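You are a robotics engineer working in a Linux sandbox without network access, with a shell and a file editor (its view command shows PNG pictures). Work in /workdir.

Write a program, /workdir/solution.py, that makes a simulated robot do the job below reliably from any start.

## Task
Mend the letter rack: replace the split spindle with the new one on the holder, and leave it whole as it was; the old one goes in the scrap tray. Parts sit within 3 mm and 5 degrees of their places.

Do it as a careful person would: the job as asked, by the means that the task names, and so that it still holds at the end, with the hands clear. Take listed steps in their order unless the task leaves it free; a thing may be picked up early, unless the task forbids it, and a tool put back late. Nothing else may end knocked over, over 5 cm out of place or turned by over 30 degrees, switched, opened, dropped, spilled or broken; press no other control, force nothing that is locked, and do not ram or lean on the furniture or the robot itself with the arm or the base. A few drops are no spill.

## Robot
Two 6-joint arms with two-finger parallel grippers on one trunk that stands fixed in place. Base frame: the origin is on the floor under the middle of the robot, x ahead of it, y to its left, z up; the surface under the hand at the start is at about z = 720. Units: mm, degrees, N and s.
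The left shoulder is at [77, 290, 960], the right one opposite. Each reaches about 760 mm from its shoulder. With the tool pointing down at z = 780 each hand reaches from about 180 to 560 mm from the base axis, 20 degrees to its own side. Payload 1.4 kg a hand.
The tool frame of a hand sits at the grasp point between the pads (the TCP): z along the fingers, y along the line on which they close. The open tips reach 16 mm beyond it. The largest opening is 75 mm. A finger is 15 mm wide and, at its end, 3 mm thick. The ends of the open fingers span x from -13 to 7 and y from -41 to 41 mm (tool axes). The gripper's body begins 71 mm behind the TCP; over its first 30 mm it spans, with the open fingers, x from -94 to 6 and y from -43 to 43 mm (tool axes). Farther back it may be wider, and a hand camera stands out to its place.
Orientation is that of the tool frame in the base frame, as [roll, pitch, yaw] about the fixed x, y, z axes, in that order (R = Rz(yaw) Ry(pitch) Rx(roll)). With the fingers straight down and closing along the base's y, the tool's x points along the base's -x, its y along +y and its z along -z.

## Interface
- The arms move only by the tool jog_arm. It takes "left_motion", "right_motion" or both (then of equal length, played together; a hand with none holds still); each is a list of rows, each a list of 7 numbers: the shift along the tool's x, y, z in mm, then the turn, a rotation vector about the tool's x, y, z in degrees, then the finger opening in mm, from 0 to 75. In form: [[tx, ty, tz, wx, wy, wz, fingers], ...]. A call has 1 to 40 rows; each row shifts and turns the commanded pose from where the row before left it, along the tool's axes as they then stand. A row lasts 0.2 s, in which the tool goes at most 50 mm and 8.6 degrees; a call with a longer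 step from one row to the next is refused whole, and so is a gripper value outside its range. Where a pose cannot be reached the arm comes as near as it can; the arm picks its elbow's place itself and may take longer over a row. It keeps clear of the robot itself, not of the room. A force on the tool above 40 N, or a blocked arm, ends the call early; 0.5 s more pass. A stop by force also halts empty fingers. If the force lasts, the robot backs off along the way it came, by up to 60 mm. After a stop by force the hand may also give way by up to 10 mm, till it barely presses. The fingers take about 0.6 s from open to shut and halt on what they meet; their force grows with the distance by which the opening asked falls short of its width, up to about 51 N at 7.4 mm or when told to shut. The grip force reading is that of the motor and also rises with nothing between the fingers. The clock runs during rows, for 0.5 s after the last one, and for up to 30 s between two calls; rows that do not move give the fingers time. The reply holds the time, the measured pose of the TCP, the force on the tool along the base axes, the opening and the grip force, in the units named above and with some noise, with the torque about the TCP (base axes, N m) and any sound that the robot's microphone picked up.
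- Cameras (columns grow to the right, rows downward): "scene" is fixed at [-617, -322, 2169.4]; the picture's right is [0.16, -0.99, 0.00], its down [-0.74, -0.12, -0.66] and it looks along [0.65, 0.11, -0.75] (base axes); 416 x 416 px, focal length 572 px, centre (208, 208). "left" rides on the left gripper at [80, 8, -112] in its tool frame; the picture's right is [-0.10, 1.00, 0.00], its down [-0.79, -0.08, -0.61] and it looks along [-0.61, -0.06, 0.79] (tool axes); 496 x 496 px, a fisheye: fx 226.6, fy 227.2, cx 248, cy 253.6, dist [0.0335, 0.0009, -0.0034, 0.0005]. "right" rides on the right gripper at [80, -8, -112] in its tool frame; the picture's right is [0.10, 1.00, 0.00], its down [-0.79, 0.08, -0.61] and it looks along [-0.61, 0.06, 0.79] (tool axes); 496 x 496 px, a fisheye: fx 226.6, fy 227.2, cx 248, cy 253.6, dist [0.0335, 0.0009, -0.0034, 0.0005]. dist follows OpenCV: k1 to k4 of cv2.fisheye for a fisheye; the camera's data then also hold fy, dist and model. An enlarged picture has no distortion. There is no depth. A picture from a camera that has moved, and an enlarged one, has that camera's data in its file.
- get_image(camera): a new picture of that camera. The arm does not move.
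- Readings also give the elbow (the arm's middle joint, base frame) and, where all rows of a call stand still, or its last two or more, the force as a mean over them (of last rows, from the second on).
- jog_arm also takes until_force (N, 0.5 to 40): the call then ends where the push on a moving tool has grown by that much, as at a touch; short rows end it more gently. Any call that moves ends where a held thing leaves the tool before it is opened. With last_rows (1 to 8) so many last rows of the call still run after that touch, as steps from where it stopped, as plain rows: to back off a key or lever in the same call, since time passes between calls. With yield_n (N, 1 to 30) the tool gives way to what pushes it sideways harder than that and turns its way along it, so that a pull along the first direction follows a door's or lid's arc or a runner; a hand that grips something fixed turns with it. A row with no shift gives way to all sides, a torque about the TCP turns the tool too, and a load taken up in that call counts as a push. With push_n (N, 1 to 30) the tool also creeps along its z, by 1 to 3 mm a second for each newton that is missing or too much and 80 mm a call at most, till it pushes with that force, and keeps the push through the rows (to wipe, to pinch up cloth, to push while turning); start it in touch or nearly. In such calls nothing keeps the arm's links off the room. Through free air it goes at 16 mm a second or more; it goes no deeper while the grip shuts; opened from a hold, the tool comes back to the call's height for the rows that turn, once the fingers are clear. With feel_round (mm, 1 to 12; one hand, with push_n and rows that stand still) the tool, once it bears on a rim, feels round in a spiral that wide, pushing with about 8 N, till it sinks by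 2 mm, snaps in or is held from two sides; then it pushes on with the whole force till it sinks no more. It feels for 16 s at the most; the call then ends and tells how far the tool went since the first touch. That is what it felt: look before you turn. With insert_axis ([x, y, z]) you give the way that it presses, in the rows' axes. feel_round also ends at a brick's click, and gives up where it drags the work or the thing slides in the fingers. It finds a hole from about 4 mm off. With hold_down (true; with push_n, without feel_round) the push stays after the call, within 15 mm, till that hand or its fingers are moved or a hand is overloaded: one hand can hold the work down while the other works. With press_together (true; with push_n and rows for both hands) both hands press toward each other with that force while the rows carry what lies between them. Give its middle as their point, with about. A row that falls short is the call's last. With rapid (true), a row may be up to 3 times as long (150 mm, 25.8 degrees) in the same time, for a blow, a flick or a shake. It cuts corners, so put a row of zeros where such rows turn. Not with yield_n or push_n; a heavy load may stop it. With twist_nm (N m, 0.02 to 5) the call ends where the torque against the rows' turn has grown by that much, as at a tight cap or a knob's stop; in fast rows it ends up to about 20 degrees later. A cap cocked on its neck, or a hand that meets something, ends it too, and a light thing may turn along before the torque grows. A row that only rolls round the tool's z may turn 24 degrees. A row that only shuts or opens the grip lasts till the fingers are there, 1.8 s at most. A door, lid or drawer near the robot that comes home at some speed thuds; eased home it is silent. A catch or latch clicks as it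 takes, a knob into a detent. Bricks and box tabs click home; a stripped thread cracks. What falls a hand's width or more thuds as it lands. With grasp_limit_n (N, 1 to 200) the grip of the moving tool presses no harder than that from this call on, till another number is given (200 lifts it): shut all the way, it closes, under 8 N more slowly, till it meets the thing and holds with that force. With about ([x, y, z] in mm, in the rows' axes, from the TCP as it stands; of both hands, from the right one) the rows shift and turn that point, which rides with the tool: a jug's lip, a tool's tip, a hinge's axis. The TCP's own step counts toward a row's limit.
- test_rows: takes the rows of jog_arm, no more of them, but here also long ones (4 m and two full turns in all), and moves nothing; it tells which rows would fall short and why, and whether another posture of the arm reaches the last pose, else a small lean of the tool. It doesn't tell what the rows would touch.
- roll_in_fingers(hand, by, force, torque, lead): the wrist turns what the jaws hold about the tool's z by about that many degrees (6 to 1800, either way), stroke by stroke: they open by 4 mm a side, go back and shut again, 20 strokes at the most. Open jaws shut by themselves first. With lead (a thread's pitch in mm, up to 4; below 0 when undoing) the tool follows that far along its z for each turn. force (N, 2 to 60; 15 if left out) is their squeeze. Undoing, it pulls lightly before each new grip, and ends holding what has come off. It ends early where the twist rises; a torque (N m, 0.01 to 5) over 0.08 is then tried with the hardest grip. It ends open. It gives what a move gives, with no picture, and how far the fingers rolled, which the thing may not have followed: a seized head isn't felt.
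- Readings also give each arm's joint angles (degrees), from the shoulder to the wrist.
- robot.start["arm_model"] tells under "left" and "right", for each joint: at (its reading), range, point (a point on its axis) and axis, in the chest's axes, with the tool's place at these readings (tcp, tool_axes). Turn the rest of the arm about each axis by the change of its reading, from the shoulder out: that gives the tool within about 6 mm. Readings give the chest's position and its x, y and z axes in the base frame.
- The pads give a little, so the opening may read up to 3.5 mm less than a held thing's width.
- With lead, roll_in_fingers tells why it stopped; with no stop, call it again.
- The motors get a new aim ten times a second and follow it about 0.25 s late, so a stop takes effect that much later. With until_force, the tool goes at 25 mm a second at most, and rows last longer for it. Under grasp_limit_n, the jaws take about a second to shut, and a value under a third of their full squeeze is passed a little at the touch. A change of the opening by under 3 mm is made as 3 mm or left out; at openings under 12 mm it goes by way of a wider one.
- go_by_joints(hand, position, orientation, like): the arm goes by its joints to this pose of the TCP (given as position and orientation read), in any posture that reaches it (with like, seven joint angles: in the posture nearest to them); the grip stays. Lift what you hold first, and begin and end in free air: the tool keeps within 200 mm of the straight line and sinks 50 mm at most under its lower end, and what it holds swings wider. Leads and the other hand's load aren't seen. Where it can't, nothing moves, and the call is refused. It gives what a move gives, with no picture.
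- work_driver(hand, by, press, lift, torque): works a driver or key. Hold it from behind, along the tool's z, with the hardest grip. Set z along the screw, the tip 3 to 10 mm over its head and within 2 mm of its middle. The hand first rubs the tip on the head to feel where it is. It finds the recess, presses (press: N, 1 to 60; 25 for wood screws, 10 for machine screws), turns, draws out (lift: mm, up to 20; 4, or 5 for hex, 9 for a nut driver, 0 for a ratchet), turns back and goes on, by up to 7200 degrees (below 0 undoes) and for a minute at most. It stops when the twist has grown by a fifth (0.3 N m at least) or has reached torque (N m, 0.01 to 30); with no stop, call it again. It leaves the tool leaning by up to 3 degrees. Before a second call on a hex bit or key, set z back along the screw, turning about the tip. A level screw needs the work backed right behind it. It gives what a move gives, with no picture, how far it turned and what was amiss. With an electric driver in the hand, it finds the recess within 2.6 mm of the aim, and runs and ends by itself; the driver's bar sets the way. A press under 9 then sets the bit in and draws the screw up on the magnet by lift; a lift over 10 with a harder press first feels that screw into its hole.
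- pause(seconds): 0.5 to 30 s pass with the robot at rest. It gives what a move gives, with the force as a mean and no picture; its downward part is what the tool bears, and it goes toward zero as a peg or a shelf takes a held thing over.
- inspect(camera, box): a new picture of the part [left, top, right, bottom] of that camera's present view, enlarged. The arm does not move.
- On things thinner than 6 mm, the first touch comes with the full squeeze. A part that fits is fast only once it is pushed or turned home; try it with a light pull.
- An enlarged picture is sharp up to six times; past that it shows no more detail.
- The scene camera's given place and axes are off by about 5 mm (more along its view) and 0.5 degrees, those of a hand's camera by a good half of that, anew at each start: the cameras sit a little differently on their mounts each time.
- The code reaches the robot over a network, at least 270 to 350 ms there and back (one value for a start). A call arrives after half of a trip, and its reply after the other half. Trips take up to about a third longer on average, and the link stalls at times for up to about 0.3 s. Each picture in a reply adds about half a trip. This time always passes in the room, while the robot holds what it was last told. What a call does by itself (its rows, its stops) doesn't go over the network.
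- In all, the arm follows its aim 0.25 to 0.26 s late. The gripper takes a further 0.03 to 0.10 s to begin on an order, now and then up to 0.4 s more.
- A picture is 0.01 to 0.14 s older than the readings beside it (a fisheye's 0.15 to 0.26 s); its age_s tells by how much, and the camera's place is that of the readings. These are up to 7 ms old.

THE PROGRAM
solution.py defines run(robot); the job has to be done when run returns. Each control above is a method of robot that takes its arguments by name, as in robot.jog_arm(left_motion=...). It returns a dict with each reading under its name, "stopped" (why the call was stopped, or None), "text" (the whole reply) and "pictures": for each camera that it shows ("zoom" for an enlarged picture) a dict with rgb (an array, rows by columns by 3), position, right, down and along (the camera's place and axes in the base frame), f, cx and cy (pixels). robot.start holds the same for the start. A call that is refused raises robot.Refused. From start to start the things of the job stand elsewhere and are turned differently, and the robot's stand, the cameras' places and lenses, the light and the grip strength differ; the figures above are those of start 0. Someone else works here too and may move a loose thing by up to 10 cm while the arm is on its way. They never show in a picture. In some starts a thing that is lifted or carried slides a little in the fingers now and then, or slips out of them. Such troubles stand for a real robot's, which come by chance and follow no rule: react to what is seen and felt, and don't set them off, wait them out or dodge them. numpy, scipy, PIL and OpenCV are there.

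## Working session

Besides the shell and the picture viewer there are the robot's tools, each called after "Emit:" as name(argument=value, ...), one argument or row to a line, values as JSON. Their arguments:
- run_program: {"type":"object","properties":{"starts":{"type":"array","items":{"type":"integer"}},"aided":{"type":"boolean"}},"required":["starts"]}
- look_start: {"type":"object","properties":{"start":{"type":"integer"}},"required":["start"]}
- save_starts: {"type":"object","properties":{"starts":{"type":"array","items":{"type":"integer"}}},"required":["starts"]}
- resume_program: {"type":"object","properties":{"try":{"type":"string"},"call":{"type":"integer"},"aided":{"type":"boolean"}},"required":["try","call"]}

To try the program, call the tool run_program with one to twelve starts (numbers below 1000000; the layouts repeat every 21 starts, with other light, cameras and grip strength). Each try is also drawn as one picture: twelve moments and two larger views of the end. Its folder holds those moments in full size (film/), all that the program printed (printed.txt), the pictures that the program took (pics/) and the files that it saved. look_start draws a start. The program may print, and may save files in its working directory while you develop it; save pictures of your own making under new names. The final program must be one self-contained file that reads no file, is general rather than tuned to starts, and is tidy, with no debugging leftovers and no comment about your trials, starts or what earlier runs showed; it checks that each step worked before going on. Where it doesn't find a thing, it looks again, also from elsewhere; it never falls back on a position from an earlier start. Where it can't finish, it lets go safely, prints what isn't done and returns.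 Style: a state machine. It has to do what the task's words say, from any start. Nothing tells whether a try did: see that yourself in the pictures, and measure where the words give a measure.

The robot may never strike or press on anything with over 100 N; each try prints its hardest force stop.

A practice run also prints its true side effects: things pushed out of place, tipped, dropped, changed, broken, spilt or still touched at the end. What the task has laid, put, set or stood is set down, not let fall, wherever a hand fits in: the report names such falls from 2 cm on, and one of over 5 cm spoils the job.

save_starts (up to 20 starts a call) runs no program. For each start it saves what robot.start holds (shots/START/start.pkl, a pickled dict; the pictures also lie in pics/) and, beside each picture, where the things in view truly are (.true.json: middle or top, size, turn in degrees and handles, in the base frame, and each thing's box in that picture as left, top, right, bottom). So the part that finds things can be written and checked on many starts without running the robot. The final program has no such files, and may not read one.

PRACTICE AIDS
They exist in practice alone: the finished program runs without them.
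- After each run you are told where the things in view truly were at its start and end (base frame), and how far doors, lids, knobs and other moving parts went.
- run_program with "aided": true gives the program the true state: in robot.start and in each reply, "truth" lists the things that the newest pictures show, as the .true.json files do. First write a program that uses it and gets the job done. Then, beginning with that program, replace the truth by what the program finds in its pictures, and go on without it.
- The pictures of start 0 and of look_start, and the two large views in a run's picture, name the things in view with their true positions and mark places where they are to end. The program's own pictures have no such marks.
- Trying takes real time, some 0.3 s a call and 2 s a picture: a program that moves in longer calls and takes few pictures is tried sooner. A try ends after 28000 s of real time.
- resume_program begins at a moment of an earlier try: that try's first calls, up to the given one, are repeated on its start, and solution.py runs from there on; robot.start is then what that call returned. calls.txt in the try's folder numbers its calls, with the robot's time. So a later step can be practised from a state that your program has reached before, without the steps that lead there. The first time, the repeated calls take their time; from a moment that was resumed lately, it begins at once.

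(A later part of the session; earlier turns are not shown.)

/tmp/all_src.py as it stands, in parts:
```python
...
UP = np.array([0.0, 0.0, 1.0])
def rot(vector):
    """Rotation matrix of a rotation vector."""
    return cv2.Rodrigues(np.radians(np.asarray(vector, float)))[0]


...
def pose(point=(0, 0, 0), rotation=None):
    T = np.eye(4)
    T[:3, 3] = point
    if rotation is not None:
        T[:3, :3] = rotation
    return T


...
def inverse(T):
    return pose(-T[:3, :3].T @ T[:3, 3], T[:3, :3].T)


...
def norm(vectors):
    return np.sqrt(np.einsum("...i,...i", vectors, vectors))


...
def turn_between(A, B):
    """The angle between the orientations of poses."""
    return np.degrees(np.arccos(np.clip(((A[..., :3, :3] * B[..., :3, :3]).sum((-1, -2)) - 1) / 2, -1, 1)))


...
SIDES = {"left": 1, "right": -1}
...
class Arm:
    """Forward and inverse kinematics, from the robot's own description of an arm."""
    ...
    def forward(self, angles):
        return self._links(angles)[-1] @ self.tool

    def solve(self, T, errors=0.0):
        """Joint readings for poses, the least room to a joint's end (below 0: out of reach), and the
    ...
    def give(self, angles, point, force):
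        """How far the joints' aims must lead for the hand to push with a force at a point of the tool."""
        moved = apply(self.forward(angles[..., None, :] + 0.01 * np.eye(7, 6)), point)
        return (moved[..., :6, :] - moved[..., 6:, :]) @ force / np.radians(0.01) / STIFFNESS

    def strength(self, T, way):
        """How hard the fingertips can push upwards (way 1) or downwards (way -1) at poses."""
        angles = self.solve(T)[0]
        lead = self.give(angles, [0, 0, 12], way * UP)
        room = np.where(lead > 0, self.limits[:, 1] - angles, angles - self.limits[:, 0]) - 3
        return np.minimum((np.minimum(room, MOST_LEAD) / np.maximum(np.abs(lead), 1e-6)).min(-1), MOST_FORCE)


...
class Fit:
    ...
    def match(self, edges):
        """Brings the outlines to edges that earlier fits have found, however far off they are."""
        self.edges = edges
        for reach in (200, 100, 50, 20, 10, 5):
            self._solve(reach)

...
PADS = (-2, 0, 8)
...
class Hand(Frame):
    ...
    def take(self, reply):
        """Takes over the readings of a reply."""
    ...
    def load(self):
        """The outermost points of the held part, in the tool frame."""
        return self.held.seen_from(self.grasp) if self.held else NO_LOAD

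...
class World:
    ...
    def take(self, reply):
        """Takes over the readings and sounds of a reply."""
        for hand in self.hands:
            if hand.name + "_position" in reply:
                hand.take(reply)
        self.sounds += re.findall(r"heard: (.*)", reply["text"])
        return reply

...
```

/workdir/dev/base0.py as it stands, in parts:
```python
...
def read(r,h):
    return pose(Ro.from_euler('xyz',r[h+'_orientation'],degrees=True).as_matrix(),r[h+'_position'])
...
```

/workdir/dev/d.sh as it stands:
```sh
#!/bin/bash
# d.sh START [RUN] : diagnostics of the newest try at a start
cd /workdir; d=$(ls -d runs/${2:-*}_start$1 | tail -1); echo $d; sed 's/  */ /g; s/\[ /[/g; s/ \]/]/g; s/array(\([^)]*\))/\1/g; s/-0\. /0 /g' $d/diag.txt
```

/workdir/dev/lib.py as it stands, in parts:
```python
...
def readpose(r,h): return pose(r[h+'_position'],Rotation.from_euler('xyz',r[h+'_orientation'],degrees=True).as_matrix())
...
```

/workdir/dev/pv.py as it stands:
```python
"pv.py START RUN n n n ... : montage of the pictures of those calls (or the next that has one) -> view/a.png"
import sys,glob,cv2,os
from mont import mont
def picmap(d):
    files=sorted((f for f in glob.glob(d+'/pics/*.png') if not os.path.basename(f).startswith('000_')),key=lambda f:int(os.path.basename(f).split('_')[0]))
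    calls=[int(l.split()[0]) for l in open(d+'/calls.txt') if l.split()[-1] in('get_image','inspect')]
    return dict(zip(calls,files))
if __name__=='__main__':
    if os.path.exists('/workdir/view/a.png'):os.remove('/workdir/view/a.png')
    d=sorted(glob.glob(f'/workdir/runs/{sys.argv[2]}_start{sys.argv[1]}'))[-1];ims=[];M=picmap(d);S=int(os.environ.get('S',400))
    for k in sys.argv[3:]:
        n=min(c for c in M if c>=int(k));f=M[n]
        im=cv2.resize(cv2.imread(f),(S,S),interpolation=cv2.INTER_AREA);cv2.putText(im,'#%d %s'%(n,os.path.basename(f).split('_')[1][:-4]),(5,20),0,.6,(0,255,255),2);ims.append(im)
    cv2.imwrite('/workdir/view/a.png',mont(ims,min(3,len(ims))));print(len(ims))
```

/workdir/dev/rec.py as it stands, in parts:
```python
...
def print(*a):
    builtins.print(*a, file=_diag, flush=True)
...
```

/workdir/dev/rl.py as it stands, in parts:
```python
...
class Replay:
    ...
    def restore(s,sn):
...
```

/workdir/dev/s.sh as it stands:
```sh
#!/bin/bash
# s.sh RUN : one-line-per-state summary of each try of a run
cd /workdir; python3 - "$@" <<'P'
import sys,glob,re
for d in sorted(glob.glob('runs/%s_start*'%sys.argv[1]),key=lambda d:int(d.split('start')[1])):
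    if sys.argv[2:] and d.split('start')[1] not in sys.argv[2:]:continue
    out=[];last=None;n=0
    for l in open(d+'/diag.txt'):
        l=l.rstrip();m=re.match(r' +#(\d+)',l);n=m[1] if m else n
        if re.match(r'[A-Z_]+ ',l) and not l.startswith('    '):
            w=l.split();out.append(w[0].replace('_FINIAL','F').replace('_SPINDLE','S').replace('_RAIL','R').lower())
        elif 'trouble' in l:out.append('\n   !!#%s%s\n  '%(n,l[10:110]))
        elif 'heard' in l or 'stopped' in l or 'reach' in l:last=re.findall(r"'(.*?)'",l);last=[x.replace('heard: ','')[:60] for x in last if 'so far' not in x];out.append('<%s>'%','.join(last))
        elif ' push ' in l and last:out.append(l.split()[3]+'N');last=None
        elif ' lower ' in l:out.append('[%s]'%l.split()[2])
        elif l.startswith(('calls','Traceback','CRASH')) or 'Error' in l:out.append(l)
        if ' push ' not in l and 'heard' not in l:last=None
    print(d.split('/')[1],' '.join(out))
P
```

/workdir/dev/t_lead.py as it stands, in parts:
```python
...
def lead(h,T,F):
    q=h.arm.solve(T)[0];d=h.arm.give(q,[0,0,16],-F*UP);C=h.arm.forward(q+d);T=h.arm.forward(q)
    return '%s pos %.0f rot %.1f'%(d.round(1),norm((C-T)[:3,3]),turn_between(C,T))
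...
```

```bash
cd /workdir; bash dev/s.sh 026 | cut -c1-200
```

```text
026_start8 pullf [0.2] <pop> 13N park [0.4] pullf [-2.1] <pop> 13N park [-1.0] liftr park [-0.7] scrap [-2.3] fits 
   !!#290 (injected drop of the new spindle at [ 551. -112.  856.], in rack [ 32. 208. 136.])
   <thud> 
   !!#292 the new spindle slipped out
   seek fits [-1.2] 
   !!#357 the new spindle cannot be brought to its place as it is held
   fits 
   !!#378 (injected drop of the new spindle at [469. 139. 867.], in rack [-146.   14.  147.])
   <thud> 
   !!#379 the new spindle slipped out
   seek fits [-0.2] fitr 
   !!#442 the rail has moved
   fitr 
   !!#442 no hand can take the rail
   fitr 
   !!#442 no hand can take the rail
   fitr 
   !!#442 no hand can take the rail
   fitr 
   !!#442 no hand can take the rail
   fitr 
   !!#442 no hand can take the rail
   fitr 
   !!#442 no hand can take the rail
   fitr 
   !!#442 no hand can take the rail
   calls 460 cpu 76 clock 690.3
026_start35 pullf [1.0] <pop> 15N park [-0.8] pullf [4.2] <pop> 11N park 
   !!#130 (injected drop of the finial at [ 377. -172.  846.], in rack [  81. -122.  126.])
   <thud> 
   !!#131 the finial slipped out
   seek liftr park 
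   !!#171 (injected drop of the rail at [472. -48. 860.], in rack [-11.   5. 140.])
   
   !!#171 the rail slipped out
   seek liftr park [-3.1] scrap [-2.8] fits [-0.3] fitr [0.6] fitf [-0.3] <snap> 22N fitf [0.1] <snap> 22N 
   !!#520 not seen in its place: split spindle
   seek calls 540 cpu 85 clock 831.5
026_start36 pullf [-0.7] 
   !!#57 (injected drop of the finial at [569. -78. 846.], in rack [-91. -12. 126.])
   
   !!#57 the finial slipped out
   seek pullf [-2.4] <pop> 19N park [-0.8] pullf [-2.3] <pop> 5N park [-1.2] liftr park [0.7] scrap [-2.8] fits [1.0] fitr [-0.4] fitf [-0.2] <snap> 12N fitf 
   !!#518 (injected drop of the finial at [430.  79. 856.], in rack [104. -76. 136.])
   <thud> 
   !!#520 the finial slipped out
   seek fitf [0.8] <snap> 10N calls 591 cpu 82 clock 885.7
026_start37 pullf [-1.2] <pop> 11N park 
   !!#56 (injected drop of the finial at [ 463. -322.  853.], in rack [203.   7. 133.])
   <thud> 
   !!#57 the finial slipped out
   seek pullf [0.0] <pop> 17N park [-1.9] liftr park [-1.3] scrap [-3.9] fits [-0.9] fitr [19.3] [-0.5] fitf [1.8] <snap> 20N fitf [-1.0] <snap> 22N calls 498 cpu 70 clock 804.4
026_start38 pullf [-0.5] <pop> 13N park [1.1] pullf [0.8] <pop> 9N park [-1.1] liftr park [1.7] scrap [1.0] fits [-0.2] fitr [0.7] fitf [2.0] <snap> 20N fitf 
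   !!#448 (injected drop of the finial at [380.  33. 857.], in rack [158. -53. 137.])
   <thud> 
   !!#450 the finial slipped out
   seek fitf [1.6] <snap> 14N calls 530 cpu 68 clock 864.4
026_start39 pullf [-2.6] <pop> 7N park [-0.9] pullf [-2.1] <pop> 15N park [1.1] liftr park 
   !!#196 (injected drop of the rail at [478. 173. 857.], in rack [ -3.   4. 137.])
   
   !!#196 the rail slipped out
   seek liftr park 
   !!#232 (injected drop of the rail at [409. 248. 856.], in rack [-65. -75. 136.])
   <thud> 
   !!#234 the rail slipped out
   seek scrap [-0.6] fits [7.4] [-1.7] fitr [1.6] 
   !!#416 the rail cannot be brought to its place as it is held
   fitr [-0.4] fitf [-0.5] <snap> 12N fitf [0.6] <snap> 22N calls 600 cpu 101 clock 915.7
026_start40 pullf [0.1] <pop> 7N park [-1.9] pullf [0.7] 
   !!#126 (injected drop of the finial at [529.  13. 867.], in rack [ 91. -16. 147.])
   
   !!#126 give rows for one hand, or as many for the one as for the other
   pullf [-0.6] 
   !!#171 (injected drop of the finial at [533.  25. 837.], in rack [ 94.  -2. 117.])
   
   !!#171 the finial slipped out
   seek pullf [-1.2] <pop> 15N park [0.4] liftr park [2.6] scrap [-3.3] fits [-0.2] fitr [-0.9] fitf [0.7] <snap> 10N fitf [6.9] [1.3] <snap> 14N calls 585 cpu 100 clock 964.8
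026_start41 pullf [0.1] <pop> 11N park [-0.8] pullf [-2.2] <pop> 11N park [-2.4] liftr park 
   !!#191 (injected drop of the rail at [474. 152. 857.], in rack [  7.  -1. 137.])
   
   !!#191 the rail slipped out
   seek liftr park [-2.0] scrap [-2.9] fits 
   !!#330 (injected drop of the new spindle at [614. -48. 863.], in rack [186. 165. 143.])
   <thud> 
   !!#332 the new spindle slipped out
   seek fits 
   !!#344 no hand can take the new spindle
   fits 
   !!#344 no hand can take the new spindle
   fits 
   !!#344 no hand can take the new spindle
   fits 
   !!#344 no hand can take the new spindle
   fits 
   !!#344 no hand can take the new spindle
   fits 
   !!#344 no hand can take the new spindle
   calls 357 cpu 63 clock 588.5
026_start42 pullf [0.4] <pop> 5N park [0.1] pullf [4.3] <pop> 7N park [-1.3] liftr park [-0.7] scrap [-3.3] fits 
   !!#293 (injected drop of the new spindle at [ 372. -318.  854.], in rack [300. 128. 134.])
   <thud> 
   !!#295 the new spindle slipped out
   seek fits 
   !!#331 (injected drop of the new spindle at [ 447. -227.  865.], in rack [193. 185. 145.])
   <thud> 
   !!#333 the new spindle slipped out
   seek fits [-0.9] 
   !!#395 the new spindle cannot be brought to its place as it is held
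   fits [-0.6] fitr [3.7] [-0.5] fitf [1.7] <snap> 14N fitf [0.7] <snap> 12N calls 651 cpu 85 clock 935.6
026_start43 pullf [1.0] <pop,stopped in row 14 (left hand): the arm was blocked (hand on > 
   !!#53 stopped in row 14 (left hand): the arm was blocked (hand on something outside); the commanded pose 
   <thud> pullf [0.8] <stopped in row 14 (left hand): the arm was blocked; the comm> 
   !!#101 stopped in row 14 (left hand): the arm was blocked; the commanded pose is now the measured one
   pullf [1.1] <stopped in row 14 (left hand): the arm was blocked; the comm> 
   !!#142 stopped in row 14 (left hand): the arm was blocked; the commanded pose is now the measured one
   pullf [-0.6] <stopped in row 13 (left hand): the arm was blocked; the comm> 
   !!#178 stopped in row 13 (left hand): the arm was blocked; the commanded pose is now the measured one
   pullf [-0.5] <stopped in row 14 (left hand): the arm was blocked; the comm> 
   !!#224 stopped in row 14 (left hand): the arm was blocked; the commanded pose is now the measured one
   pullf [-0.7] <stopped in row 13 (left hand): the arm was blocked; the comm> 
   !!#259 stopped in row 13 (left hand): the arm was blocked; the commanded pose is now the measured one
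   pullf [-0.4] <stopped in row 11 (right hand): the held thing left the tool> 
   !!#299 the finial slipped out
   calls 305 cpu 59 clock 577.8
026_start44 pullf [-0.7] <pop> 15N park [-0.6] pullf [-0.8] <pop> 11N park [-1.9] liftr park [2.1] scrap [-2.4] fits [-0.7] fitr 
   !!#332 (injected drop of the rail at [300. 121. 860.], in rack [-168.   39.  140.])
   <thud> 
   !!#334 the rail slipped out
   seek fitr [0.4] 
   !!#395 the rail cannot be brought to its place as it is held
   fitr 
   !!#406 the rail has moved
   fitr 
   !!#406 no hand can take the rail
   fitr 
   !!#406 no hand can take the rail
   fitr 
   !!#406 no hand can take the rail
   fitr 
   !!#406 no hand can take the rail
   fitr 
   !!#406 no hand can take the rail
   calls 420 cpu 76 clock 658.5
026_start45 pullf [-2.5] <pop> 9N park [-0.5] pullf [-0.2] <pop> 9N park [-3.6] liftr park 
   !!#194 (injected drop of the rail at [453.   4. 863.], in rack [-17.   6. 143.])
   
   !!#194 the rail slipped out
   seek liftr park 
   !!#252 the rail or its place has moved
   park [0.5] scrap [-3.4] fits 
   !!#360 (injected drop of the new spindle at [ 599. -139.  866.], in rack [150. 126. 146.])
   <thud> 
   !!#362 the new spindle slipped out
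   seek fits [8.3] [-0.8] fitr [20.8] [19.7] [20.6] [19.7] [20.2] [19.6] [18.8] [18.8] [19.5] [18.7] [19.7] [19.4] [19.6] 
   !!#596 the rail stops 20 mm from its seat
   fitr [19.1] [19.2] [19.8] [18.9] [20.3] [19.6] [19.3] [19.2] [20.2] [18.9] [19.6] [19.1] [19.1] 
   !!#755 the rail stops 19 mm from its seat
   park [-1.3] fitr [20.4] [19.3] [20.7] [20.0] [20.3] [17.6] [20.3] [-1.6] fitf [0.2] <snap> 14N fitf [-0.2] <snap> 12N calls 1034 cpu 129 clock 1427.9
```

```bash
cd /workdir; bash dev/d.sh 43 026 | sed -n '/^PULL/,$p' | cut -c1-230 | head -48; echo; bash dev/d.sh 22 025 | sed -n '/^PULL/,$p' | cut -c1-230 | head -22
```

```text
PULL_FINIAL finial
 #18 travel l t70 az0 q6 25 room10 [542. -163. 862.] off [-0.4 0.5 4.6]
 #19 look l d[0.4 3. -5.8] e[0 0.5 0. -0.6 -0.2 -1.1] rac0.8 new0.8 rai0.4 fin0.6 fin0.9 spl0.8 spi0.7 spi0.9
 #22 look lz d[0.4 0.6 -0.3] e[-0.1 0.5 0.1 -0.4 -0.3 -1.1] rac0.7 new0.6 rai0.4 fin1.0 fin0.8 spl0.8 spi0.8 spi0.9
 #24 settle 2 [0.1 0.1 13.2] [0.2 0. -0.3]
 #31 lower 1.0 gap 0.0 10:1.0/0.4/1 8:1.3/0.5/1 3:0.7/0.5/-1 3:0.5/0.1/1 0:0.6/0.0/1 -0:1.6/0.4/3 1:2.8/1.0/7
 #32 travel r t60 az78 q6 -63 room14 [605. -154. 865.] off [2.7 -1.5 4.3]
 #34 look r d[3.6 -9.2 -1.5] e[-0.6 -0.1 -0.1 0.1 -0.7 -2.] rac0.5 tra0.7 rai0.7 fin0.5 fin0.5
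 #37 look rz d[0. -1.8 0.2] e[-0.9 -0.1 0.1 0. -1.2 -2.2] rac0.6 rai0.7 fin0.9 fin0.3
 #39 settle 2 [0.1 -0.6 23.6] [0 -0.2 -0.2]
 #46 settle 6 [0.6 0.2 -0.4] [-0.1 0.4 0.2]
 #48 push r 5 moved [0.4 -0.1 0.8] F [-1.3 0.3 -4.] l 10 moved [-1. 0.9 -3.] F [0.8 -1.6 5.7]
 #49 push r 7 moved [0.4 0.3 0.9] F [-0.7 -0.4 -2.2] l 13 moved [0.2 0.5 -3.8] F [-3.3 3.8 6.]
 #50 push r 9 moved [0.7 -0.5 1.4] F [4.7 -1.1 -2.7] l 16 moved [-2.3 -0.8 -2.6] F [-0.7 0.9 4.8]
 #51 push r 11 moved [0.9 -1.5 1.2] F [1.3 -0.4 -4.1] l 19 moved [-2.1 -0.5 -3.5] F [-3.4 5.4 5.5]
 #52 push r 13 moved [0.4 0.2 1.5] F [4. -0.2 -3.9] l 22 moved [0.5 -0.1 -3.5] F [-1.6 1.9 6.5]
 #53 ['heard: pop', 'stopped in row 14 (left hand): the arm was blocked (hand on something outside); the commanded pose is now the measured one']
 trouble: stopped in row 14 (left hand): the arm was blocked (hand on something outside); the commanded pose is now the measured one
 #57 ['heard: thud']
PULL_FINIAL finial
 #60 travel r t30 az0 q6 -5 room22 [300. -320. 1060.] off [1. 0.8 -1.8]
 #62 travel l t70 az0 q6 25 room10 [543. -162. 862.] off [-5. 2.1 -21.1]
 #63 look l d[-2.1 -2.3 0.4] e[0.2 0.5 0.1 -0.5 -0.3 -1.3] rac0.8 new0.7 rai0.6 fin0.1 fin0.9 spl0.8 spi0.7 spi0.9
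 #66 look lz d[0.3 -0.6 0.7] e[0.2 0.5 0 -0.7 -0.2 -1.2] rac0.7 new0.7 rai0.4 fin0.2 fin0.7 spl0.7 spi0.7 spi0.8
 #74 settle 8 [-0.4 1. 4.] [0. 0. -0.3]
 #81 lower 0.8 gap 0.0 5:0.6/0.4/-5 5:0.3/0.4/-3 4:0.2/0.4/-2 -2:0.2/0.1/-2 1:1.4/0.8/0 1:2.5/1.5/3 -0:0.6/0.0/5
 #82 travel r t36 az64 q6 -47 room9 [605. -151. 871.] off [0.7 -3.7 3.7]
 #84 look r d[-0.8 -0.4 0.3] e[-0.9 -0.2 0.2 0.2 -0.9 -2.5] rac0.8 tra0.7 rai0.9 fin0.0 spl0.6 spi0.7 spi0.8
 #87 look rz d[0.3 0. -0.] e[-0.9 -0.2 0.2 0.2 -0.9 -2.5] rac0.7 tra0.7 rai1.0 fin0.0 spl0.7 spi0.7 spi0.8
 #89 settle 2 [-0.5 0.4 22.2] [-0.3 0 0.2]
 #94 settle 4 [0.4 0 0.] [-0.2 -0.1 0.]
 #96 push r 5 moved [0.4 0.4 0.9] F [2.2 0.9 -2.1] l 10 moved [-1.8 1. -2.4] F [-1.1 2. 5.7]
 #97 push r 7 moved [0.4 0.3 0.7] F [-1.5 0.4 -2.5] l 13 moved [-2.1 -0.6 -1.8] F [2. -2.4 4.4]
 #98 push r 9 moved [0.1 0.9 0.6] F [-1.7 -0.9 -2.8] l 16 moved [-0.2 1.4 -1.9] F [1.8 -3.1 3.9]
 #99 push r 11 moved [0.7 -0.2 1.2] F [2.7 0. -0.7] l 19 moved [-2.5 -1. -1.5] F [2.4 -5.1 5.5]
 #100 push r 13 moved [0.5 0.5 1.8] F [4.7 -0.1 -1.5] l 22 moved [-0.3 -0.9 -2.9] F [-3.4 4.1 7.2]
 #101 ['stopped in row 14 (left hand): the arm was blocked; the commanded pose is now the measured one']
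 trouble: stopped in row 14 (left hand): the arm was blocked; the commanded pose is now the measured one
PULL_FINIAL finial
 #108 travel r t30 az0 q6 -5 room22 [300. -320. 1060.] off [1.6 -0.5 -0.5]
 #110 travel l t70 az-0 q6 25 room10 [543. -163. 862.] off [-4.7 1.4 -21.2]
 #111 look l d[0.9 1.4 -1.1] e[0. 0.6 0. -0.6 -0.3 -1.3] rac0.8 new0.6 rai0.7 fin0.1 fin0.9 spl0.7 spi0.6 spi0.9
 #114 look lz d[1.4 1.6 0.3] e[-0.1 0.6 0 -0.6 -0.2 -1.4] rac0.7 new0.6 rai0.4 fin0.2 fin0.7 spl0.7 spi0.7 spi0.9
 #115 settle 1 [0.2 0.2 9.5] [0. 0.4 -0.6]
 #121 lower 1.1 gap 0.0 6:0.2/0.1/-4 5:0.3/0.2/-3 4:0.5/0.1/-0 -4:0.8/0.3/-2 0:0.9/0.2/1 1:2.2/0.7/4
 #122 travel r t60 az79 q6 -63 room14 [606. -153. 865.] off [1.5 -4.5 6.2]
 #124 look r d[0 0.2 0.2] e[-0.9 -0.2 0.2 0.1 -1.1 -2.5] rac0.5 tra0.8 rai0.8 fin0.0 fin0.5
 #127 locate r rack None

PULL_FINIAL finial
 #18 travel l t70 az-0 q6 25 room10 [544. -161. 862.] off [1.4 0.7 4.6]
 #19 look l d[1. 3.7 -5.8] e[-0.4 0.6 -0.1 -0.4 -0.1 -0.8] rac0.8 new0.4 rai0.4 fin0.6 fin0.9 spl0.7 spi0.7 spi0.9
 #22 look lz d[-0.4 -1. 1.] e[-0.3 0.5 -0.1 -0.4 -0.3 -0.9] rac0.8 new0.6 rai0.8 fin1.0 fin0.8 spl0.7 spi0.6 spi0.9
 #25 settle 3 [-0.1 0.2 14.4] [0. 0.1 -0.3]
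 #34 lower 0.1 gap 0.0 12:1.4/0.3/1 10:1.2/0.3/2 7:1.0/0.3/2 6:0.6/0.3/3 4:1.0/0.3/4 3:0.9/0.4/5 1:0.8/0.6/6 1:2.0/1.4/8 -0:0.1/0.1/10
 #35 travel r t37 az50 q6 -20 room15 [603. -149. 871.] off [1.9 -1.4 2.8]
 #37 look r d[2.2 -11.2 -3.9] e[-0.6 -0.2 0.2 0.1 -0.9 -2.] rac0.8 rai0.9 fin0.5 spl0.8 spi0.7 spi0.8
 #40 look rz d[-0.4 -0.3 -0.5] e[-0.6 -0.2 0.2 0.1 -0.8 -2.1] rac0.8 rai0.9 fin0.7 spl0.6 spi0.7 spi0.4
 #41 settle 1 [-0.2 -0.3 22.9] [-0.1 -0.1 0.1]
 #44 settle 2 [0.3 -0.2 0.4] [0 -0.4 0.1]
 #46 push r 5 moved [0.2 0.5 0.4] F [-5.7 -0.8 -3.4] l 10 moved [1. 1.7 -1.8] F [-1.3 1.6 4.5]
 #47 push r 7 moved [1.1 -0.8 0.8] F [0.8 -0.1 -3.4] l 13 moved [0 0.2 -0.7] F [3.3 -4.5 4.8]
 #48 push r 9 moved [0.5 0.5 1.3] F [2.5 -0.2 -2.7] l 16 moved [0.5 2.7 -1.9] F [-0.5 1.8 5.4]
 #49 push r 11 moved [0.4 0.4 0.9] F [0.6 0.3 -2.8] l 19 moved [1.9 2.6 -1.] F [2.6 -3.9 4.1]
 #50 ['heard: pop']
 #50 push r 13 moved [12.5 6.7 23.9] F [-1.2 -0.8 -0.2] l 22 moved [1.5 1.4 -1.1] F [4.1 -5.3 4.5]
 #51 lift None gap 20.1 
 #55 look rz d[-0.2 -0.1 -0.1] e[-0.6 -0.3 0.2 0.2 -0.7 -2.1] rac0.6 rai0.9 fin0.5 spl0.8 spi0.0 held 86/179 grip [-0.1 -0.1 -0.] [0 -0.1 0.]
PARK finial
 #59 travel r t38 az46 q6 -39 room49 [395. -305. 875.] off [-0.4 0.6 1.1]
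 #60 look r d[-0.8 3.5 3.9] e[-0.4 -1. 0.3 0.6 -1.5 -2.3] rac0.8 hol0.9 tra0.6 new0.7 rai0.8 fin0.6 fin0.4 spl0.4 spi0.6 spi0.7 held 23/36 grip [0.2 0. -0.1] [-0.3 0.2 0.2]
```

```bash
cd /workdir; cat src/25_kinematics.py; ls runs/026_start43/film
```

```text
# ----------------------------------------------------------------------------
# The arms' kinematics
# ----------------------------------------------------------------------------

SIDES = {"left": 1, "right": -1}
JOINTS = [0, 1, 3, 4, 5, 6]
STIFFNESS = np.array([80, 80, 80, 10, 10, 10]) * 1e3 * np.pi / 180  # N mm per degree
MOST_LEAD = 24.0  # degrees by which a joint's aim may lead it
MOST_FORCE = 34.0


def hand_rotation(azimuth, tilt, roll=0.0):
    """Fingers leaning from straight down by tilt towards azimuth; they close level when roll is 0."""
    return rot([0, 0, azimuth]) @ rot([0, -tilt, 0]) @ np.diag([-1.0, 1, -1]) @ rot([0, 0, roll])


class Arm:
    """Forward and inverse kinematics, from the robot's own description of an arm."""

    def __init__(self, start, name):
        model = start["arm_model"][name]
        chest = pose(start["chest position"], np.array(start["chest axes"]).T)
        self.side = SIDES[name]
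        self.at = np.array(model["at"])[JOINTS]
        self.limits = np.array(model["range"])[JOINTS]
        points = apply(chest, np.array(model["point"])[JOINTS])
        axes = unit(np.array(model["axis"])[JOINTS]) @ chest[:3, :3].T
        self.screws = np.zeros((6, 4, 4))
        self.screws[:, :3, :3] = np.cross(np.eye(3), axes[:, None])
        self.screws[:, :3, 3] = np.cross(points, axes)
        self.tool = chest @ pose(model["tcp"], nearest_rotation(model["tool_axes"]))
        square = [0, 0, 90, 90, 90, 0]
        points = np.array([apply(T, point) for T, point in zip(self._links(square), points)])
        self.base = np.r_[points[0, :2], points[1, 2]]
        self.offset = points[1, 0] - points[0, 0]
        self.upper = points[2, 2] - points[1, 2]
        self.fore = (points[3] - points[2])[[0, 2]]
        self.link = points[3, 2] - points[4, 2]
        self.wrist = apply(inverse(self.forward(square)), np.r_[points[5, :2], points[4, 2]])

    def _links(self, angles):
        turns = np.moveaxis(np.radians(angles - self.at), -1, 0)[..., None, None]
        return list(itertools.accumulate((np.eye(4) + np.sin(turn) * screw + (1 - np.cos(turn)) * (screw @ screw)
                                          for turn, screw in zip(turns, self.screws)), np.matmul))

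    def forward(self, angles):
        return self._links(angles)[-1] @ self.tool

    def solve(self, T, errors=0.0):
        """Joint readings for poses, the least room to a joint's end (below 0: out of reach), and the
        places of the elbow, the two wrist joints and the wrist's motor."""
        R = T[..., :3, :3]
        wrist = T[..., :3, 3] + R @ self.wrist - self.base
        out = unit(wrist * [1, 1, 0])
        fingers = R[..., 2]
        pitch = np.arctan2((fingers * out).sum(-1), -fingers[..., 2])
        aside = np.arcsin(np.clip((fingers * np.cross(UP, out)).sum(-1), -1, 1))
        far = norm(wrist[..., :2]) - self.offset - self.link * np.sin(pitch)
        high = wrist[..., 2] + self.link * np.cos(pitch)
        fore = norm(self.fore)
        cosine = (far ** 2 + high ** 2 - self.upper ** 2 - fore ** 2) / (2 * self.upper * fore)
        bend = np.arccos(np.clip(cosine, -1, 1))
        shoulder = np.arctan2(far, high) - np.arctan2(fore * np.sin(bend), self.upper + fore * np.cos(bend))
        elbow = bend + np.arctan2(self.fore[1], self.fore[0])
        axis = out * np.cos(pitch)[..., None] + UP * np.sin(pitch)[..., None]
        roll = np.arctan2((R[..., 1] * axis).sum(-1), -(R[..., 0] * axis).sum(-1))
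        angles = np.degrees(np.stack([
            -self.side * np.arctan2(out[..., 1], out[..., 0]), shoulder, elbow,
            np.pi - pitch - shoulder - elbow, np.pi / 2 + self.side * aside, -self.side * roll], -1)) - errors
        room = np.minimum(angles - self.limits[:, 0], self.limits[:, 1] - angles).min(-1)
        room = np.minimum(room, (np.degrees(bend) - 14) / 2 - 100 * np.maximum(cosine - 1, 0))
        spots = [(self.upper * np.sin(shoulder), self.upper * np.cos(shoulder)), (far, high)]
        joints = [out * (self.offset + a)[..., None] + UP * b[..., None] for a, b in spots]
        return angles, room, np.stack([*joints, wrist, wrist + 62 * axis], -2) + self.base

    def give(self, angles, point, force):
        """How far the joints' aims must lead for the hand to push with a force at a point of the tool."""
        moved = apply(self.forward(angles[..., None, :] + 0.01 * np.eye(7, 6)), point)
        return (moved[..., :6, :] - moved[..., 6:, :]) @ force / np.radians(0.01) / STIFFNESS

    def strength(self, T, way):
        """How hard the fingertips can push upwards (way 1) or downwards (way -1) at poses."""
        angles = self.solve(T)[0]
        lead = self.give(angles, [0, 0, 12], way * UP)
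        room = np.where(lead > 0, self.limits[:, 1] - angles, angles - self.limits[:, 0]) - 3
        return np.minimum((np.minimum(room, MOST_LEAD) / np.maximum(np.abs(lead), 1e-6)).min(-1), MOST_FORCE)


00_0s.png
01_26s.png
02_58s.png
03_87s.png
04_115s.png
05_146s.png
06_197s.png
07_248s.png
08_313s.png
09_394s.png
10_491s.png
11_578s.png
```

```bash
cd /workdir/dev; cat > t_block.py <<'E'
from rl import *
def show(start,run,ns):
    R=Replay(start,run);W=R.W
    sn=[x for x in R.snaps if x['n']<ns[0]][-1];R.restore(sn);cmd={h:h.command for h in W.hands}
    for n in range(sn['n']+1,ns[-1]+1):
        name,kw,r=R.L[n-1]
        if name!='jog_arm':continue
        for h in W.hands:
            rows=kw.get(h.name+'_motion',[]);lead=[]
            before=h.read
            for row in rows:
                cmd[h]=cmd[h]@pose(row[:3],rot(row[3:6]));lead.append(norm(cmd[h][:3,3]-before[:3,3]))
            h.take(r)
            if n in ns and rows: print(n,h.name,len(rows),'leads',np.round(lead).astype(int),'joints',(h.arm.solve(cmd[h])[0]-h.arm.solve(before)[0]).round(1),'turn %.0f'%turn_between(cmd[h],before),'moved',(h.read[:3,3]-before[:3,3]).round(1),r['stopped'] and r['stopped'][:50], r['clock'])
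show(43,'026',[50,51,52,53]);show(43,'026',[100,101])
E
python3 t_block.py
```

```text
50 left 18 leads [ 65  78  91 104 117 130 143 156 156 156 143 130 117 104  91  78  65  51] joints [ 0.   2.   1.5  5.  -2.1 -0.3] turn 9 moved [-2.5 -1.3  1.2] None 87.2
50 right 18 leads [25 30 36 41 46 52 57 62 62 62 57 52 47 41 36 31 26 20] joints [-0.  -1.  -1.  -0.6 -1.9 -0.2] turn 3 moved [ 0.3 -0.8  0.5] None 87.2
51 left 20 leads [ 67  82  98 113 128 143 157 172 187 187 187 172 157 143 128 113  98  82  67  52] joints [-0.2  2.2  1.8  4.  -2.  -0.2] turn 8 moved [ 0.2  0.3 -0.9] None 92.0
51 right 20 leads [26 32 39 45 51 57 63 70 76 76 76 70 64 57 51 45 39 33 27 21] joints [ 0.1 -1.3 -0.1 -1.8 -2.   0.3] turn 4 moved [ 0.2 -1.  -0.2] None 92.0
52 left 22 leads [ 68  85 101 118 135 151 167 184 200 216 216 216 200 184 167 151 135 118 101  85  68  51] joints [-0.2  2.2  1.2  5.2 -2.3 -0. ] turn 9 moved [2.6 0.4 0. ] None 97.2
52 right 22 leads [28 35 42 49 56 63 69 76 83 90 90 90 83 76 70 63 56 49 42 35 28 21] joints [ 0.2 -1.2 -0.6 -1.3 -2.   0.5] turn 3 moved [-0.5  1.7  0.3] None 97.2
53 left 26 leads [ 68  85 102 118 134 151 167 183 199 214 230 245 245 245 230 214 199 183 167 151 134 118 102  85  68  52] joints [ 0.   1.7  2.2  4.6 -2.   0.1] turn 9 moved [ 2.5 -0.9 16.2] stopped in row 14 (left hand): the arm was blocked 100.8
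53 right 26 leads [ 28  35  42  48  55  62  69  76  83  90  97 104 104 104  97  90  83  76  69  62  56  49  42  35  28  21] joints [-0.  -1.2 -0.5 -1.5 -2.   0.5] turn 3 moved [ 6.1 -1.3  9.1] stopped in row 14 (left hand): the arm was blocked 100.8
100 left 22 leads [ 70  87 103 120 136 153 169 185 201 217 217 217 201 185 169 153 136 120 103  87  70  53] joints [-0.2  2.8  0.4  5.4 -1.6  0.4] turn 8 moved [ 2.2  0.1 -1.4] None 179.1
100 right 22 leads [26 33 40 47 53 60 67 74 81 87 87 87 81 74 67 60 54 47 40 33 27 20] joints [ 0.1 -1.1 -0.9 -1.1 -0.7  0.2] turn 3 moved [-0.2  0.7  0.6] None 179.1
101 left 26 leads [ 69  86 102 118 135 151 167 183 199 215 230 246 246 246 230 215 199 183 167 151 135 118 102  86  69  52] joints [-0.   2.   1.8  4.7 -1.6  0.6] turn 8 moved [ 3.8  0.2 13.7] stopped in row 14 (left hand): the arm was blocked 182.6
101 right 26 leads [ 26  33  40  46  53  60  67  73  80  87  94 101 101 101  94  87  80  73  67  60  53  46  40  33  26  20] joints [-0.  -0.4 -2.2  0.1 -0.7  0.2] turn 3 moved [-0.1 -1.4 -1.3] stopped in row 14 (left hand): the arm was blocked 182.6
```

```bash
cd /workdir/dev; cat > t_block2.py <<'E'
from rl import *
out=[]
for d in sorted(glob.glob('/workdir/runs/02[2-6]_start*')):
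    run,start=d.split('/')[-1].split('_start')
    try: st,L,snaps=pickle.load(open(d+'/log.pkl','rb'))
    except Exception as e: continue
    arms={n:Arm(st,n) for n in SIDES};last={n:readpose(st,n) for n in SIDES}
    for n,(name,kw,r) in enumerate(L,1):
        if name=='jog_arm':
            for s in SIDES:
                rows=kw.get(s+'_motion',[])
                if len(rows)<6:continue
                C=[np.eye(4)]
                for row in rows:C.append(C[-1]@pose(row[:3],rot(row[3:6])))
                C=np.array(C);dist=norm(C[:,:3,3]);k=dist.argmax()
                if dist[k]>60 and dist[-1]<dist[k]-30 and abs(readpose(r,s)[2,3]-last[s][2,3])<40 and any(np.allclose(x[:6],0) for x in rows[1:-2]):
                    # pulse; absolute lead = swing from the end (<=55 lasting)
                    swing=norm(C[k,:3,3]-C[-1,:3,3])
                    q=arms[s].solve(last[s]@C[k]@inverse(C[-1]))[0]-arms[s].solve(last[s])[0]
                    out.append((round(swing),run,start,n,s[0],len(rows),round(turn_between(C[k],C[-1])),q.round(0),(r['stopped'] or '')[:60]))
        for s in SIDES:
            if s+'_position' in r:last[s]=readpose(r,s)
out.sort(key=lambda x:-x[0])
for o in out[:32]:print(*o)
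print(len(out),[o for o in out[32:] if o[-1]])
E
python3 t_block2.py
```

```text
197 026 43 259 l 26 33 [-0. 11.  1. 21. -7.  1.] stopped in row 13 (left hand): the arm was blocked; the comm
196 026 43 178 l 26 33 [-0. 12. -1. 22. -7.  1.] stopped in row 13 (left hand): the arm was blocked; the comm
196 026 43 224 l 26 33 [-0. 11.  1. 20. -7.  1.] stopped in row 14 (left hand): the arm was blocked; the comm
195 026 43 53 l 26 32 [-0. 12. -2. 22. -7.  1.] stopped in row 14 (left hand): the arm was blocked (hand on 
194 026 43 101 l 26 32 [-0. 12. -1. 21. -7.  1.] stopped in row 14 (left hand): the arm was blocked; the comm
194 026 43 142 l 26 32 [-0. 11.  0. 20. -7.  1.] stopped in row 14 (left hand): the arm was blocked; the comm
167 026 43 223 l 24 28 [-0.  9.  2. 17. -6.  0.] 
167 026 43 258 l 24 28 [-0. 10.  0. 18. -6.  1.] 
166 024 22 53 l 24 27 [-0. 10. -1. 19. -6.  1.] 
166 025 22 50 l 24 28 [-0. 10. -1. 18. -6.  1.] 
166 026 43 177 l 24 28 [-0. 10. -1. 18. -6.  1.] 
165 026 43 52 l 22 27 [-0. 10. -2. 19. -6.  1.] 
165 026 43 100 l 22 27 [-0. 10. -1. 18. -6.  1.] 
164 026 43 141 l 22 27 [-0.  9.  0. 17. -6.  1.] 
156 023 17 53 r 22 24 [-0. 10.  0. 16. -9.  5.] 
137 026 43 222 l 20 23 [-0.  7.  1. 14. -5.  1.] 
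137 026 43 257 l 20 23 [-0.  8.  0. 14. -5.  1.] 
137 026 43 299 l 20 22 [-0.  8.  1. 14. -5.  1.] stopped in row 11 (right hand): the held thing left the tool
136 024 22 52 l 20 22 [-0.  8. -1. 15. -5.  1.] 
136 025 22 49 l 20 22 [-0.  8. -1. 15. -5.  1.] 
136 026 37 106 l 20 22 [ 0.  7.  2. 13.  7. -4.] 
136 026 43 176 l 20 22 [-0.  9. -2. 15. -5.  1.] 
135 026 43 51 l 20 22 [-0.  8. -1. 15. -5.  1.] 
135 026 43 99 l 20 22 [-0.  8. -1. 15. -5.  1.] 
135 026 43 140 l 20 22 [-0.  8. -0. 14. -5.  1.] 
132 026 36 111 l 20 22 [ 0.  7.  2. 15.  7. -6.] 
131 023 17 52 r 20 20 [-0.  8. -0. 14. -7.  4.] 
131 026 38 53 r 20 20 [-0.  9. -1. 14. -8.  4.] 
117 026 37 105 l 18 19 [ 0.  6.  1. 11.  6. -3.] 
114 026 36 110 l 18 19 [ 0.  6.  2. 13.  6. -5.] 
110 025 22 117 l 18 17 [ 0.  7.  0. 11.  6. -4.] 
107 026 43 221 l 18 17 [-0.  6.  1. 11. -4.  0.] 
122 [(83, '026', '43', 53, 'r', 26, 14, array([ 0., -4., -4., -3., -8., -1.]), 'stopped in row 14 (left hand): the arm was blocked (hand on '), (83, '026', '43', 142, 'r', 26, 14, array([ 0., -4., -4., -3., -8., -1.]), 'stopped in row 14 (left hand): the arm was blocked; the comm'), (83, '026', '43', 178, 'r', 26, 14, array([ 0., -4., -4., -3., -8., -1.]), 'stopped in row 13 (left hand): the arm was blocked; the comm'), (83, '026', '43', 259, 'r', 26, 14, array([ 0., -4., -4., -3., -8., -1.]), 'stopped in row 13 (left hand): the arm was blocked; the comm'), (82, '026', '43', 224, 'r', 26, 14, array([ 0., -4., -3., -3., -8., -0.]), 'stopped in row 14 (left hand): the arm was blocked; the comm'), (81, '026', '43', 101, 'r', 26, 12, array([ 0., -4., -3., -4., -3., -0.]), 'stopped in row 14 (left hand): the arm was blocked; the comm')]
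```

```bash
cd /workdir/dev; cat > t_block3.py <<'E'
from rl import *
# nominal joint leads and swings of every push in the logs
out=[]
for d in sorted(glob.glob('/workdir/runs/02[3-6]_start*')):
    run,start=d.split('/')[-1].split('_start')
    st,L,snaps=pickle.load(open(d+'/log.pkl','rb'));arms={n[0]:(n,Arm(st,n)) for n in SIDES}
    for l in open(d+'/diag.txt'):
        m=re.match(r' +#(\d+) push (.*)',l)
        if m:
            n=int(m[1]);pushes=re.findall(r'([lr]) (\d+) moved',m[2])
            for k,(s,f) in enumerate(pushes):
                name,arm=arms[s];r=next(L[j][2] for j in range(n-2,0,-1) if name+'_position' in L[j][2]);T=readpose(r,name);q=arm.solve(T)[0]
                way=1 if len(pushes)==2 and k==0 else -1
                lead=arm.give(q,[0,0,16] if k else np.array(PADS),way*UP);F=min(int(f),arm.strength(T,way))
                out.append((round(float(np.abs(lead).max()*F),1),round(norm((arm.forward(q+lead*F)-T)[:3,3])),run,start,n,s,way,int(f),(lead*F).round(0)))
for key in (0,1):
    for o in sorted(out,key=lambda x:-x[key])[:9]:print(*o)
    print()
for o in sorted([o for o in out if o[3] not in('43','22','1')],key=lambda x:-x[0])[:8]:print(*o)
E
python3 t_block3.py; cut -c1-170 /tmp/hold_new.txt
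```

```text
20.1 227 026 43 177 l -1 22 [ 0. 10.  6. 20. -8. -0.]
20.1 226 026 43 258 l -1 22 [ 0. 10.  6. 20. -8. -0.]
20.0 225 025 22 50 l -1 22 [ 0. 10.  6. 20. -8. -0.]
19.9 226 024 22 53 l -1 22 [ 0. 10.  6. 20. -8. -0.]
19.8 225 026 43 100 l -1 22 [ 0. 10.  6. 20. -8. -0.]
19.8 224 026 43 223 l -1 22 [ 0. 10.  6. 20. -8. -0.]
19.7 171 026 40 219 r -1 25 [  0.   9.   5.  20. -10.   4.]
19.7 224 026 43 52 l -1 22 [ 0. 10.  6. 20. -8. -0.]
19.4 223 026 43 141 l -1 22 [ 0. 10.  6. 19. -8. -0.]

20.1 227 026 43 177 l -1 22 [ 0. 10.  6. 20. -8. -0.]
19.9 226 024 22 53 l -1 22 [ 0. 10.  6. 20. -8. -0.]
20.1 226 026 43 258 l -1 22 [ 0. 10.  6. 20. -8. -0.]
20.0 225 025 22 50 l -1 22 [ 0. 10.  6. 20. -8. -0.]
19.8 225 026 43 100 l -1 22 [ 0. 10.  6. 20. -8. -0.]
19.7 224 026 43 52 l -1 22 [ 0. 10.  6. 20. -8. -0.]
19.8 224 026 43 223 l -1 22 [ 0. 10.  6. 20. -8. -0.]
19.4 223 026 43 141 l -1 22 [ 0. 10.  6. 19. -8. -0.]
17.2 217 023 17 53 r -1 25 [  0.  11.   6.  17. -12.   4.]

19.7 171 026 40 219 r -1 25 [  0.   9.   5.  20. -10.   4.]
18.4 185 026 36 111 l -1 23 [ 0.  9.  5. 18.  9. -6.]
17.4 150 026 40 218 r -1 22 [ 0.  8.  5. 17. -9.  4.]
17.3 196 026 37 106 l -1 21 [ 0.  9.  6. 17. 10. -4.]
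17.2 217 023 17 53 r -1 25 [  0.  11.   6.  17. -12.   4.]
16.7 137 024 26 126 r -1 25 [ 0.  8.  5. 10. 17. -4.]
16.7 169 026 36 110 l -1 21 [ 0.  8.  5. 17.  9. -5.]
15.8 179 026 37 105 l -1 19 [ 0.  8.  5. 16.  9. -4.]
 0 | l t26 az-109 q6  73 room 44 S34 x 18 r t22 az 105 q6  27 room 34 cam100 cap22 | r t12 az 123 q6  88 room 30 S34 x 18 l t22 az -90 q6  43 room 40 cam100 cap22 7s
 1 | r t60 az  79 q6 -63 room 15 S34 x 18 l t70 az  -0 q6  25 room 11 cam-37 cap18 | r t16 az  74 q6 -23 room 28 S34 x 56 l t70 az -90 q6  63 room 13 cam 31 cap29 4s
 2 | l t24 az-122 q6  87 room 31 S34 x 18 r t22 az  90 q6  34 room 34 cam100 cap22 | r t12 az -17 q6  46 room 29 S34 x 56 l t70 az   0 q6 -53 room 29 cam 45 cap29 6s
 3 | l t12 az-108 q6  94 room 24 S34 x 18 r t22 az  90 q6  31 room 16 cam100 cap22 | r t12 az 102 q6  96 room 22 S34 x 56 l t46 az -75 q6  54 room 30 cam 71 cap29 4s
 4 | l t 0 az   0 q6 101 room 17 S34 x 18 r t34 az  90 q6  17 room 35 cam 88 cap22 | r t12 az -18 q6  35 room 28 S34 x 56 l t70 az   0 q6 -54 room 15 cam 46 cap29 5s
 5 | r t24 az 104 q6  92 room 16 S34 x 18 l t34 az -90 q6  33 room 19 cam 88 cap22 | l t16 az-111 q6  62 room 28 S34 x 18 r t34 az 105 q6  12 room 21 cam 88 cap22 6s
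 6 | l t24 az -86 q6 103 room 15 S34 x 56 r t46 az  75 q6  56 room 16 cam 72 cap29 | r t24 az  94 q6 107 room 11 S34 x 56 l t34 az -60 q6  58 room 25 cam 88 cap29 3s
 7 | l t12 az -91 q6 106 room 12 S34 x 56 r t46 az  75 q6  53 room 23 cam 71 cap29 | r t12 az 104 q6  97 room 16 S34 x 56 l t46 az -60 q6  65 room 34 cam 73 cap28 3s
 8 | l t24 az-104 q6  92 room 26 S34 x 56 r t34 az  75 q6  55 room 32 cam 88 cap29 | r t12 az 121 q6  89 room 29 S34 x 18 l t22 az -90 q6  35 room 32 cam100 cap22 6s
 9 | l t24 az-112 q6  90 room 28 S34 x 18 r t22 az  60 q6  23 room 31 cam 80 cap22 | r t 0 az   0 q6  92 room 26 S34 x 56 l t46 az -75 q6  56 room 36 cam 72 cap29 5s
10 | l t24 az-113 q6  83 room 32 S34 x 18 r t22 az  60 q6  24 room 27 cam 80 cap22 | r t24 az  97 q6 103 room 15 S34 x 56 l t46 az -75 q6  55 room 38 cam 72 cap29 5s
11 | l t24 az-120 q6 102 room 13 S34 x 18 r t34 az  90 q6  10 room 30 cam 87 cap22 | r t 0 az   0 q6 -99 room 16 S34 x 18 l t70 az   0 q6 -13 room 18 cam-10 cap22 4s
12 | l t24 az-101 q6  97 room 21 S34 x 56 r t34 az  75 q6  57 room 36 cam 87 cap29 | r t12 az 109 q6 102 room 16 S34 x 18 l t22 az-105 q6  22 room 30 cam101 cap22 6s
13 | l t12 az-115 q6  86 room 30 S34 x 18 r t22 az  90 q6  34 room 20 cam100 cap22 | r t12 az 110 q6  92 room 26 S34 x 18 l t22 az-105 q6  17 room 14 cam101 cap22 5s
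14 | l t12 az-118 q6  89 room 16 S34 x 18 r t22 az  90 q6  24 room 17 cam100 cap22 | r t 0 az   0 q6  89 room 20 S34 x 56 l t46 az -75 q6  57 room 21 cam 72 cap29 3s
15 | r t24 az  89 q6 105 room 13 S34 x 18 l t34 az -75 q6  48 room 15 cam 88 cap22 | l t12 az-121 q6  90 room 20 S34 x 18 r t34 az  90 q6  24 room 21 cam 88 cap22 4s
16 | r t10 az -14 q6 -38 room 17 S34 x 56 l t70 az  15 q6 -35 room 21 cam 45 cap25 | r t12 az  91 q6  93 room 25 S34 x 56 l t46 az -75 q6  64 room 18 cam 72 cap29 4s
17 | l t 0 az   0 q6  95 room 14 S34 x 18 r t70 az  -0 q6 -15 room 10 cam-10 cap22 | r t26 az  96 q6  97 room 14 S34 x 18 l t22 az -60 q6   3 room 25 cam 80 cap22 3s
18 | l t12 az -98 q6  78 room 25 S34 x 18 r t58 az  15 q6 -60 room 12 cam 66 cap22 | l t10 az  22 q6 -36 room 22 S34 x 56 r t70 az   0 q6 -57 room 23 cam 45 cap29 3s
19 | r t12 az 124 q6  93 room 25 S34 x 18 l t58 az -90 q6 -11 room 35 cam  6 cap22 | l t24 az-101 q6  98 room 14 S34 x 18 r t58 az  -0 q6  -9 room 36 cam 16 cap22 6s
20 | l t24 az -83 q6  92 room 26 S34 x 56 r t58 az  75 q6  26 room 13 cam  6 cap23 | l t10 az  22 q6 -35 room 19 S34 x 56 r t70 az   0 q6 -57 room 26 cam 46 cap29 3s
```

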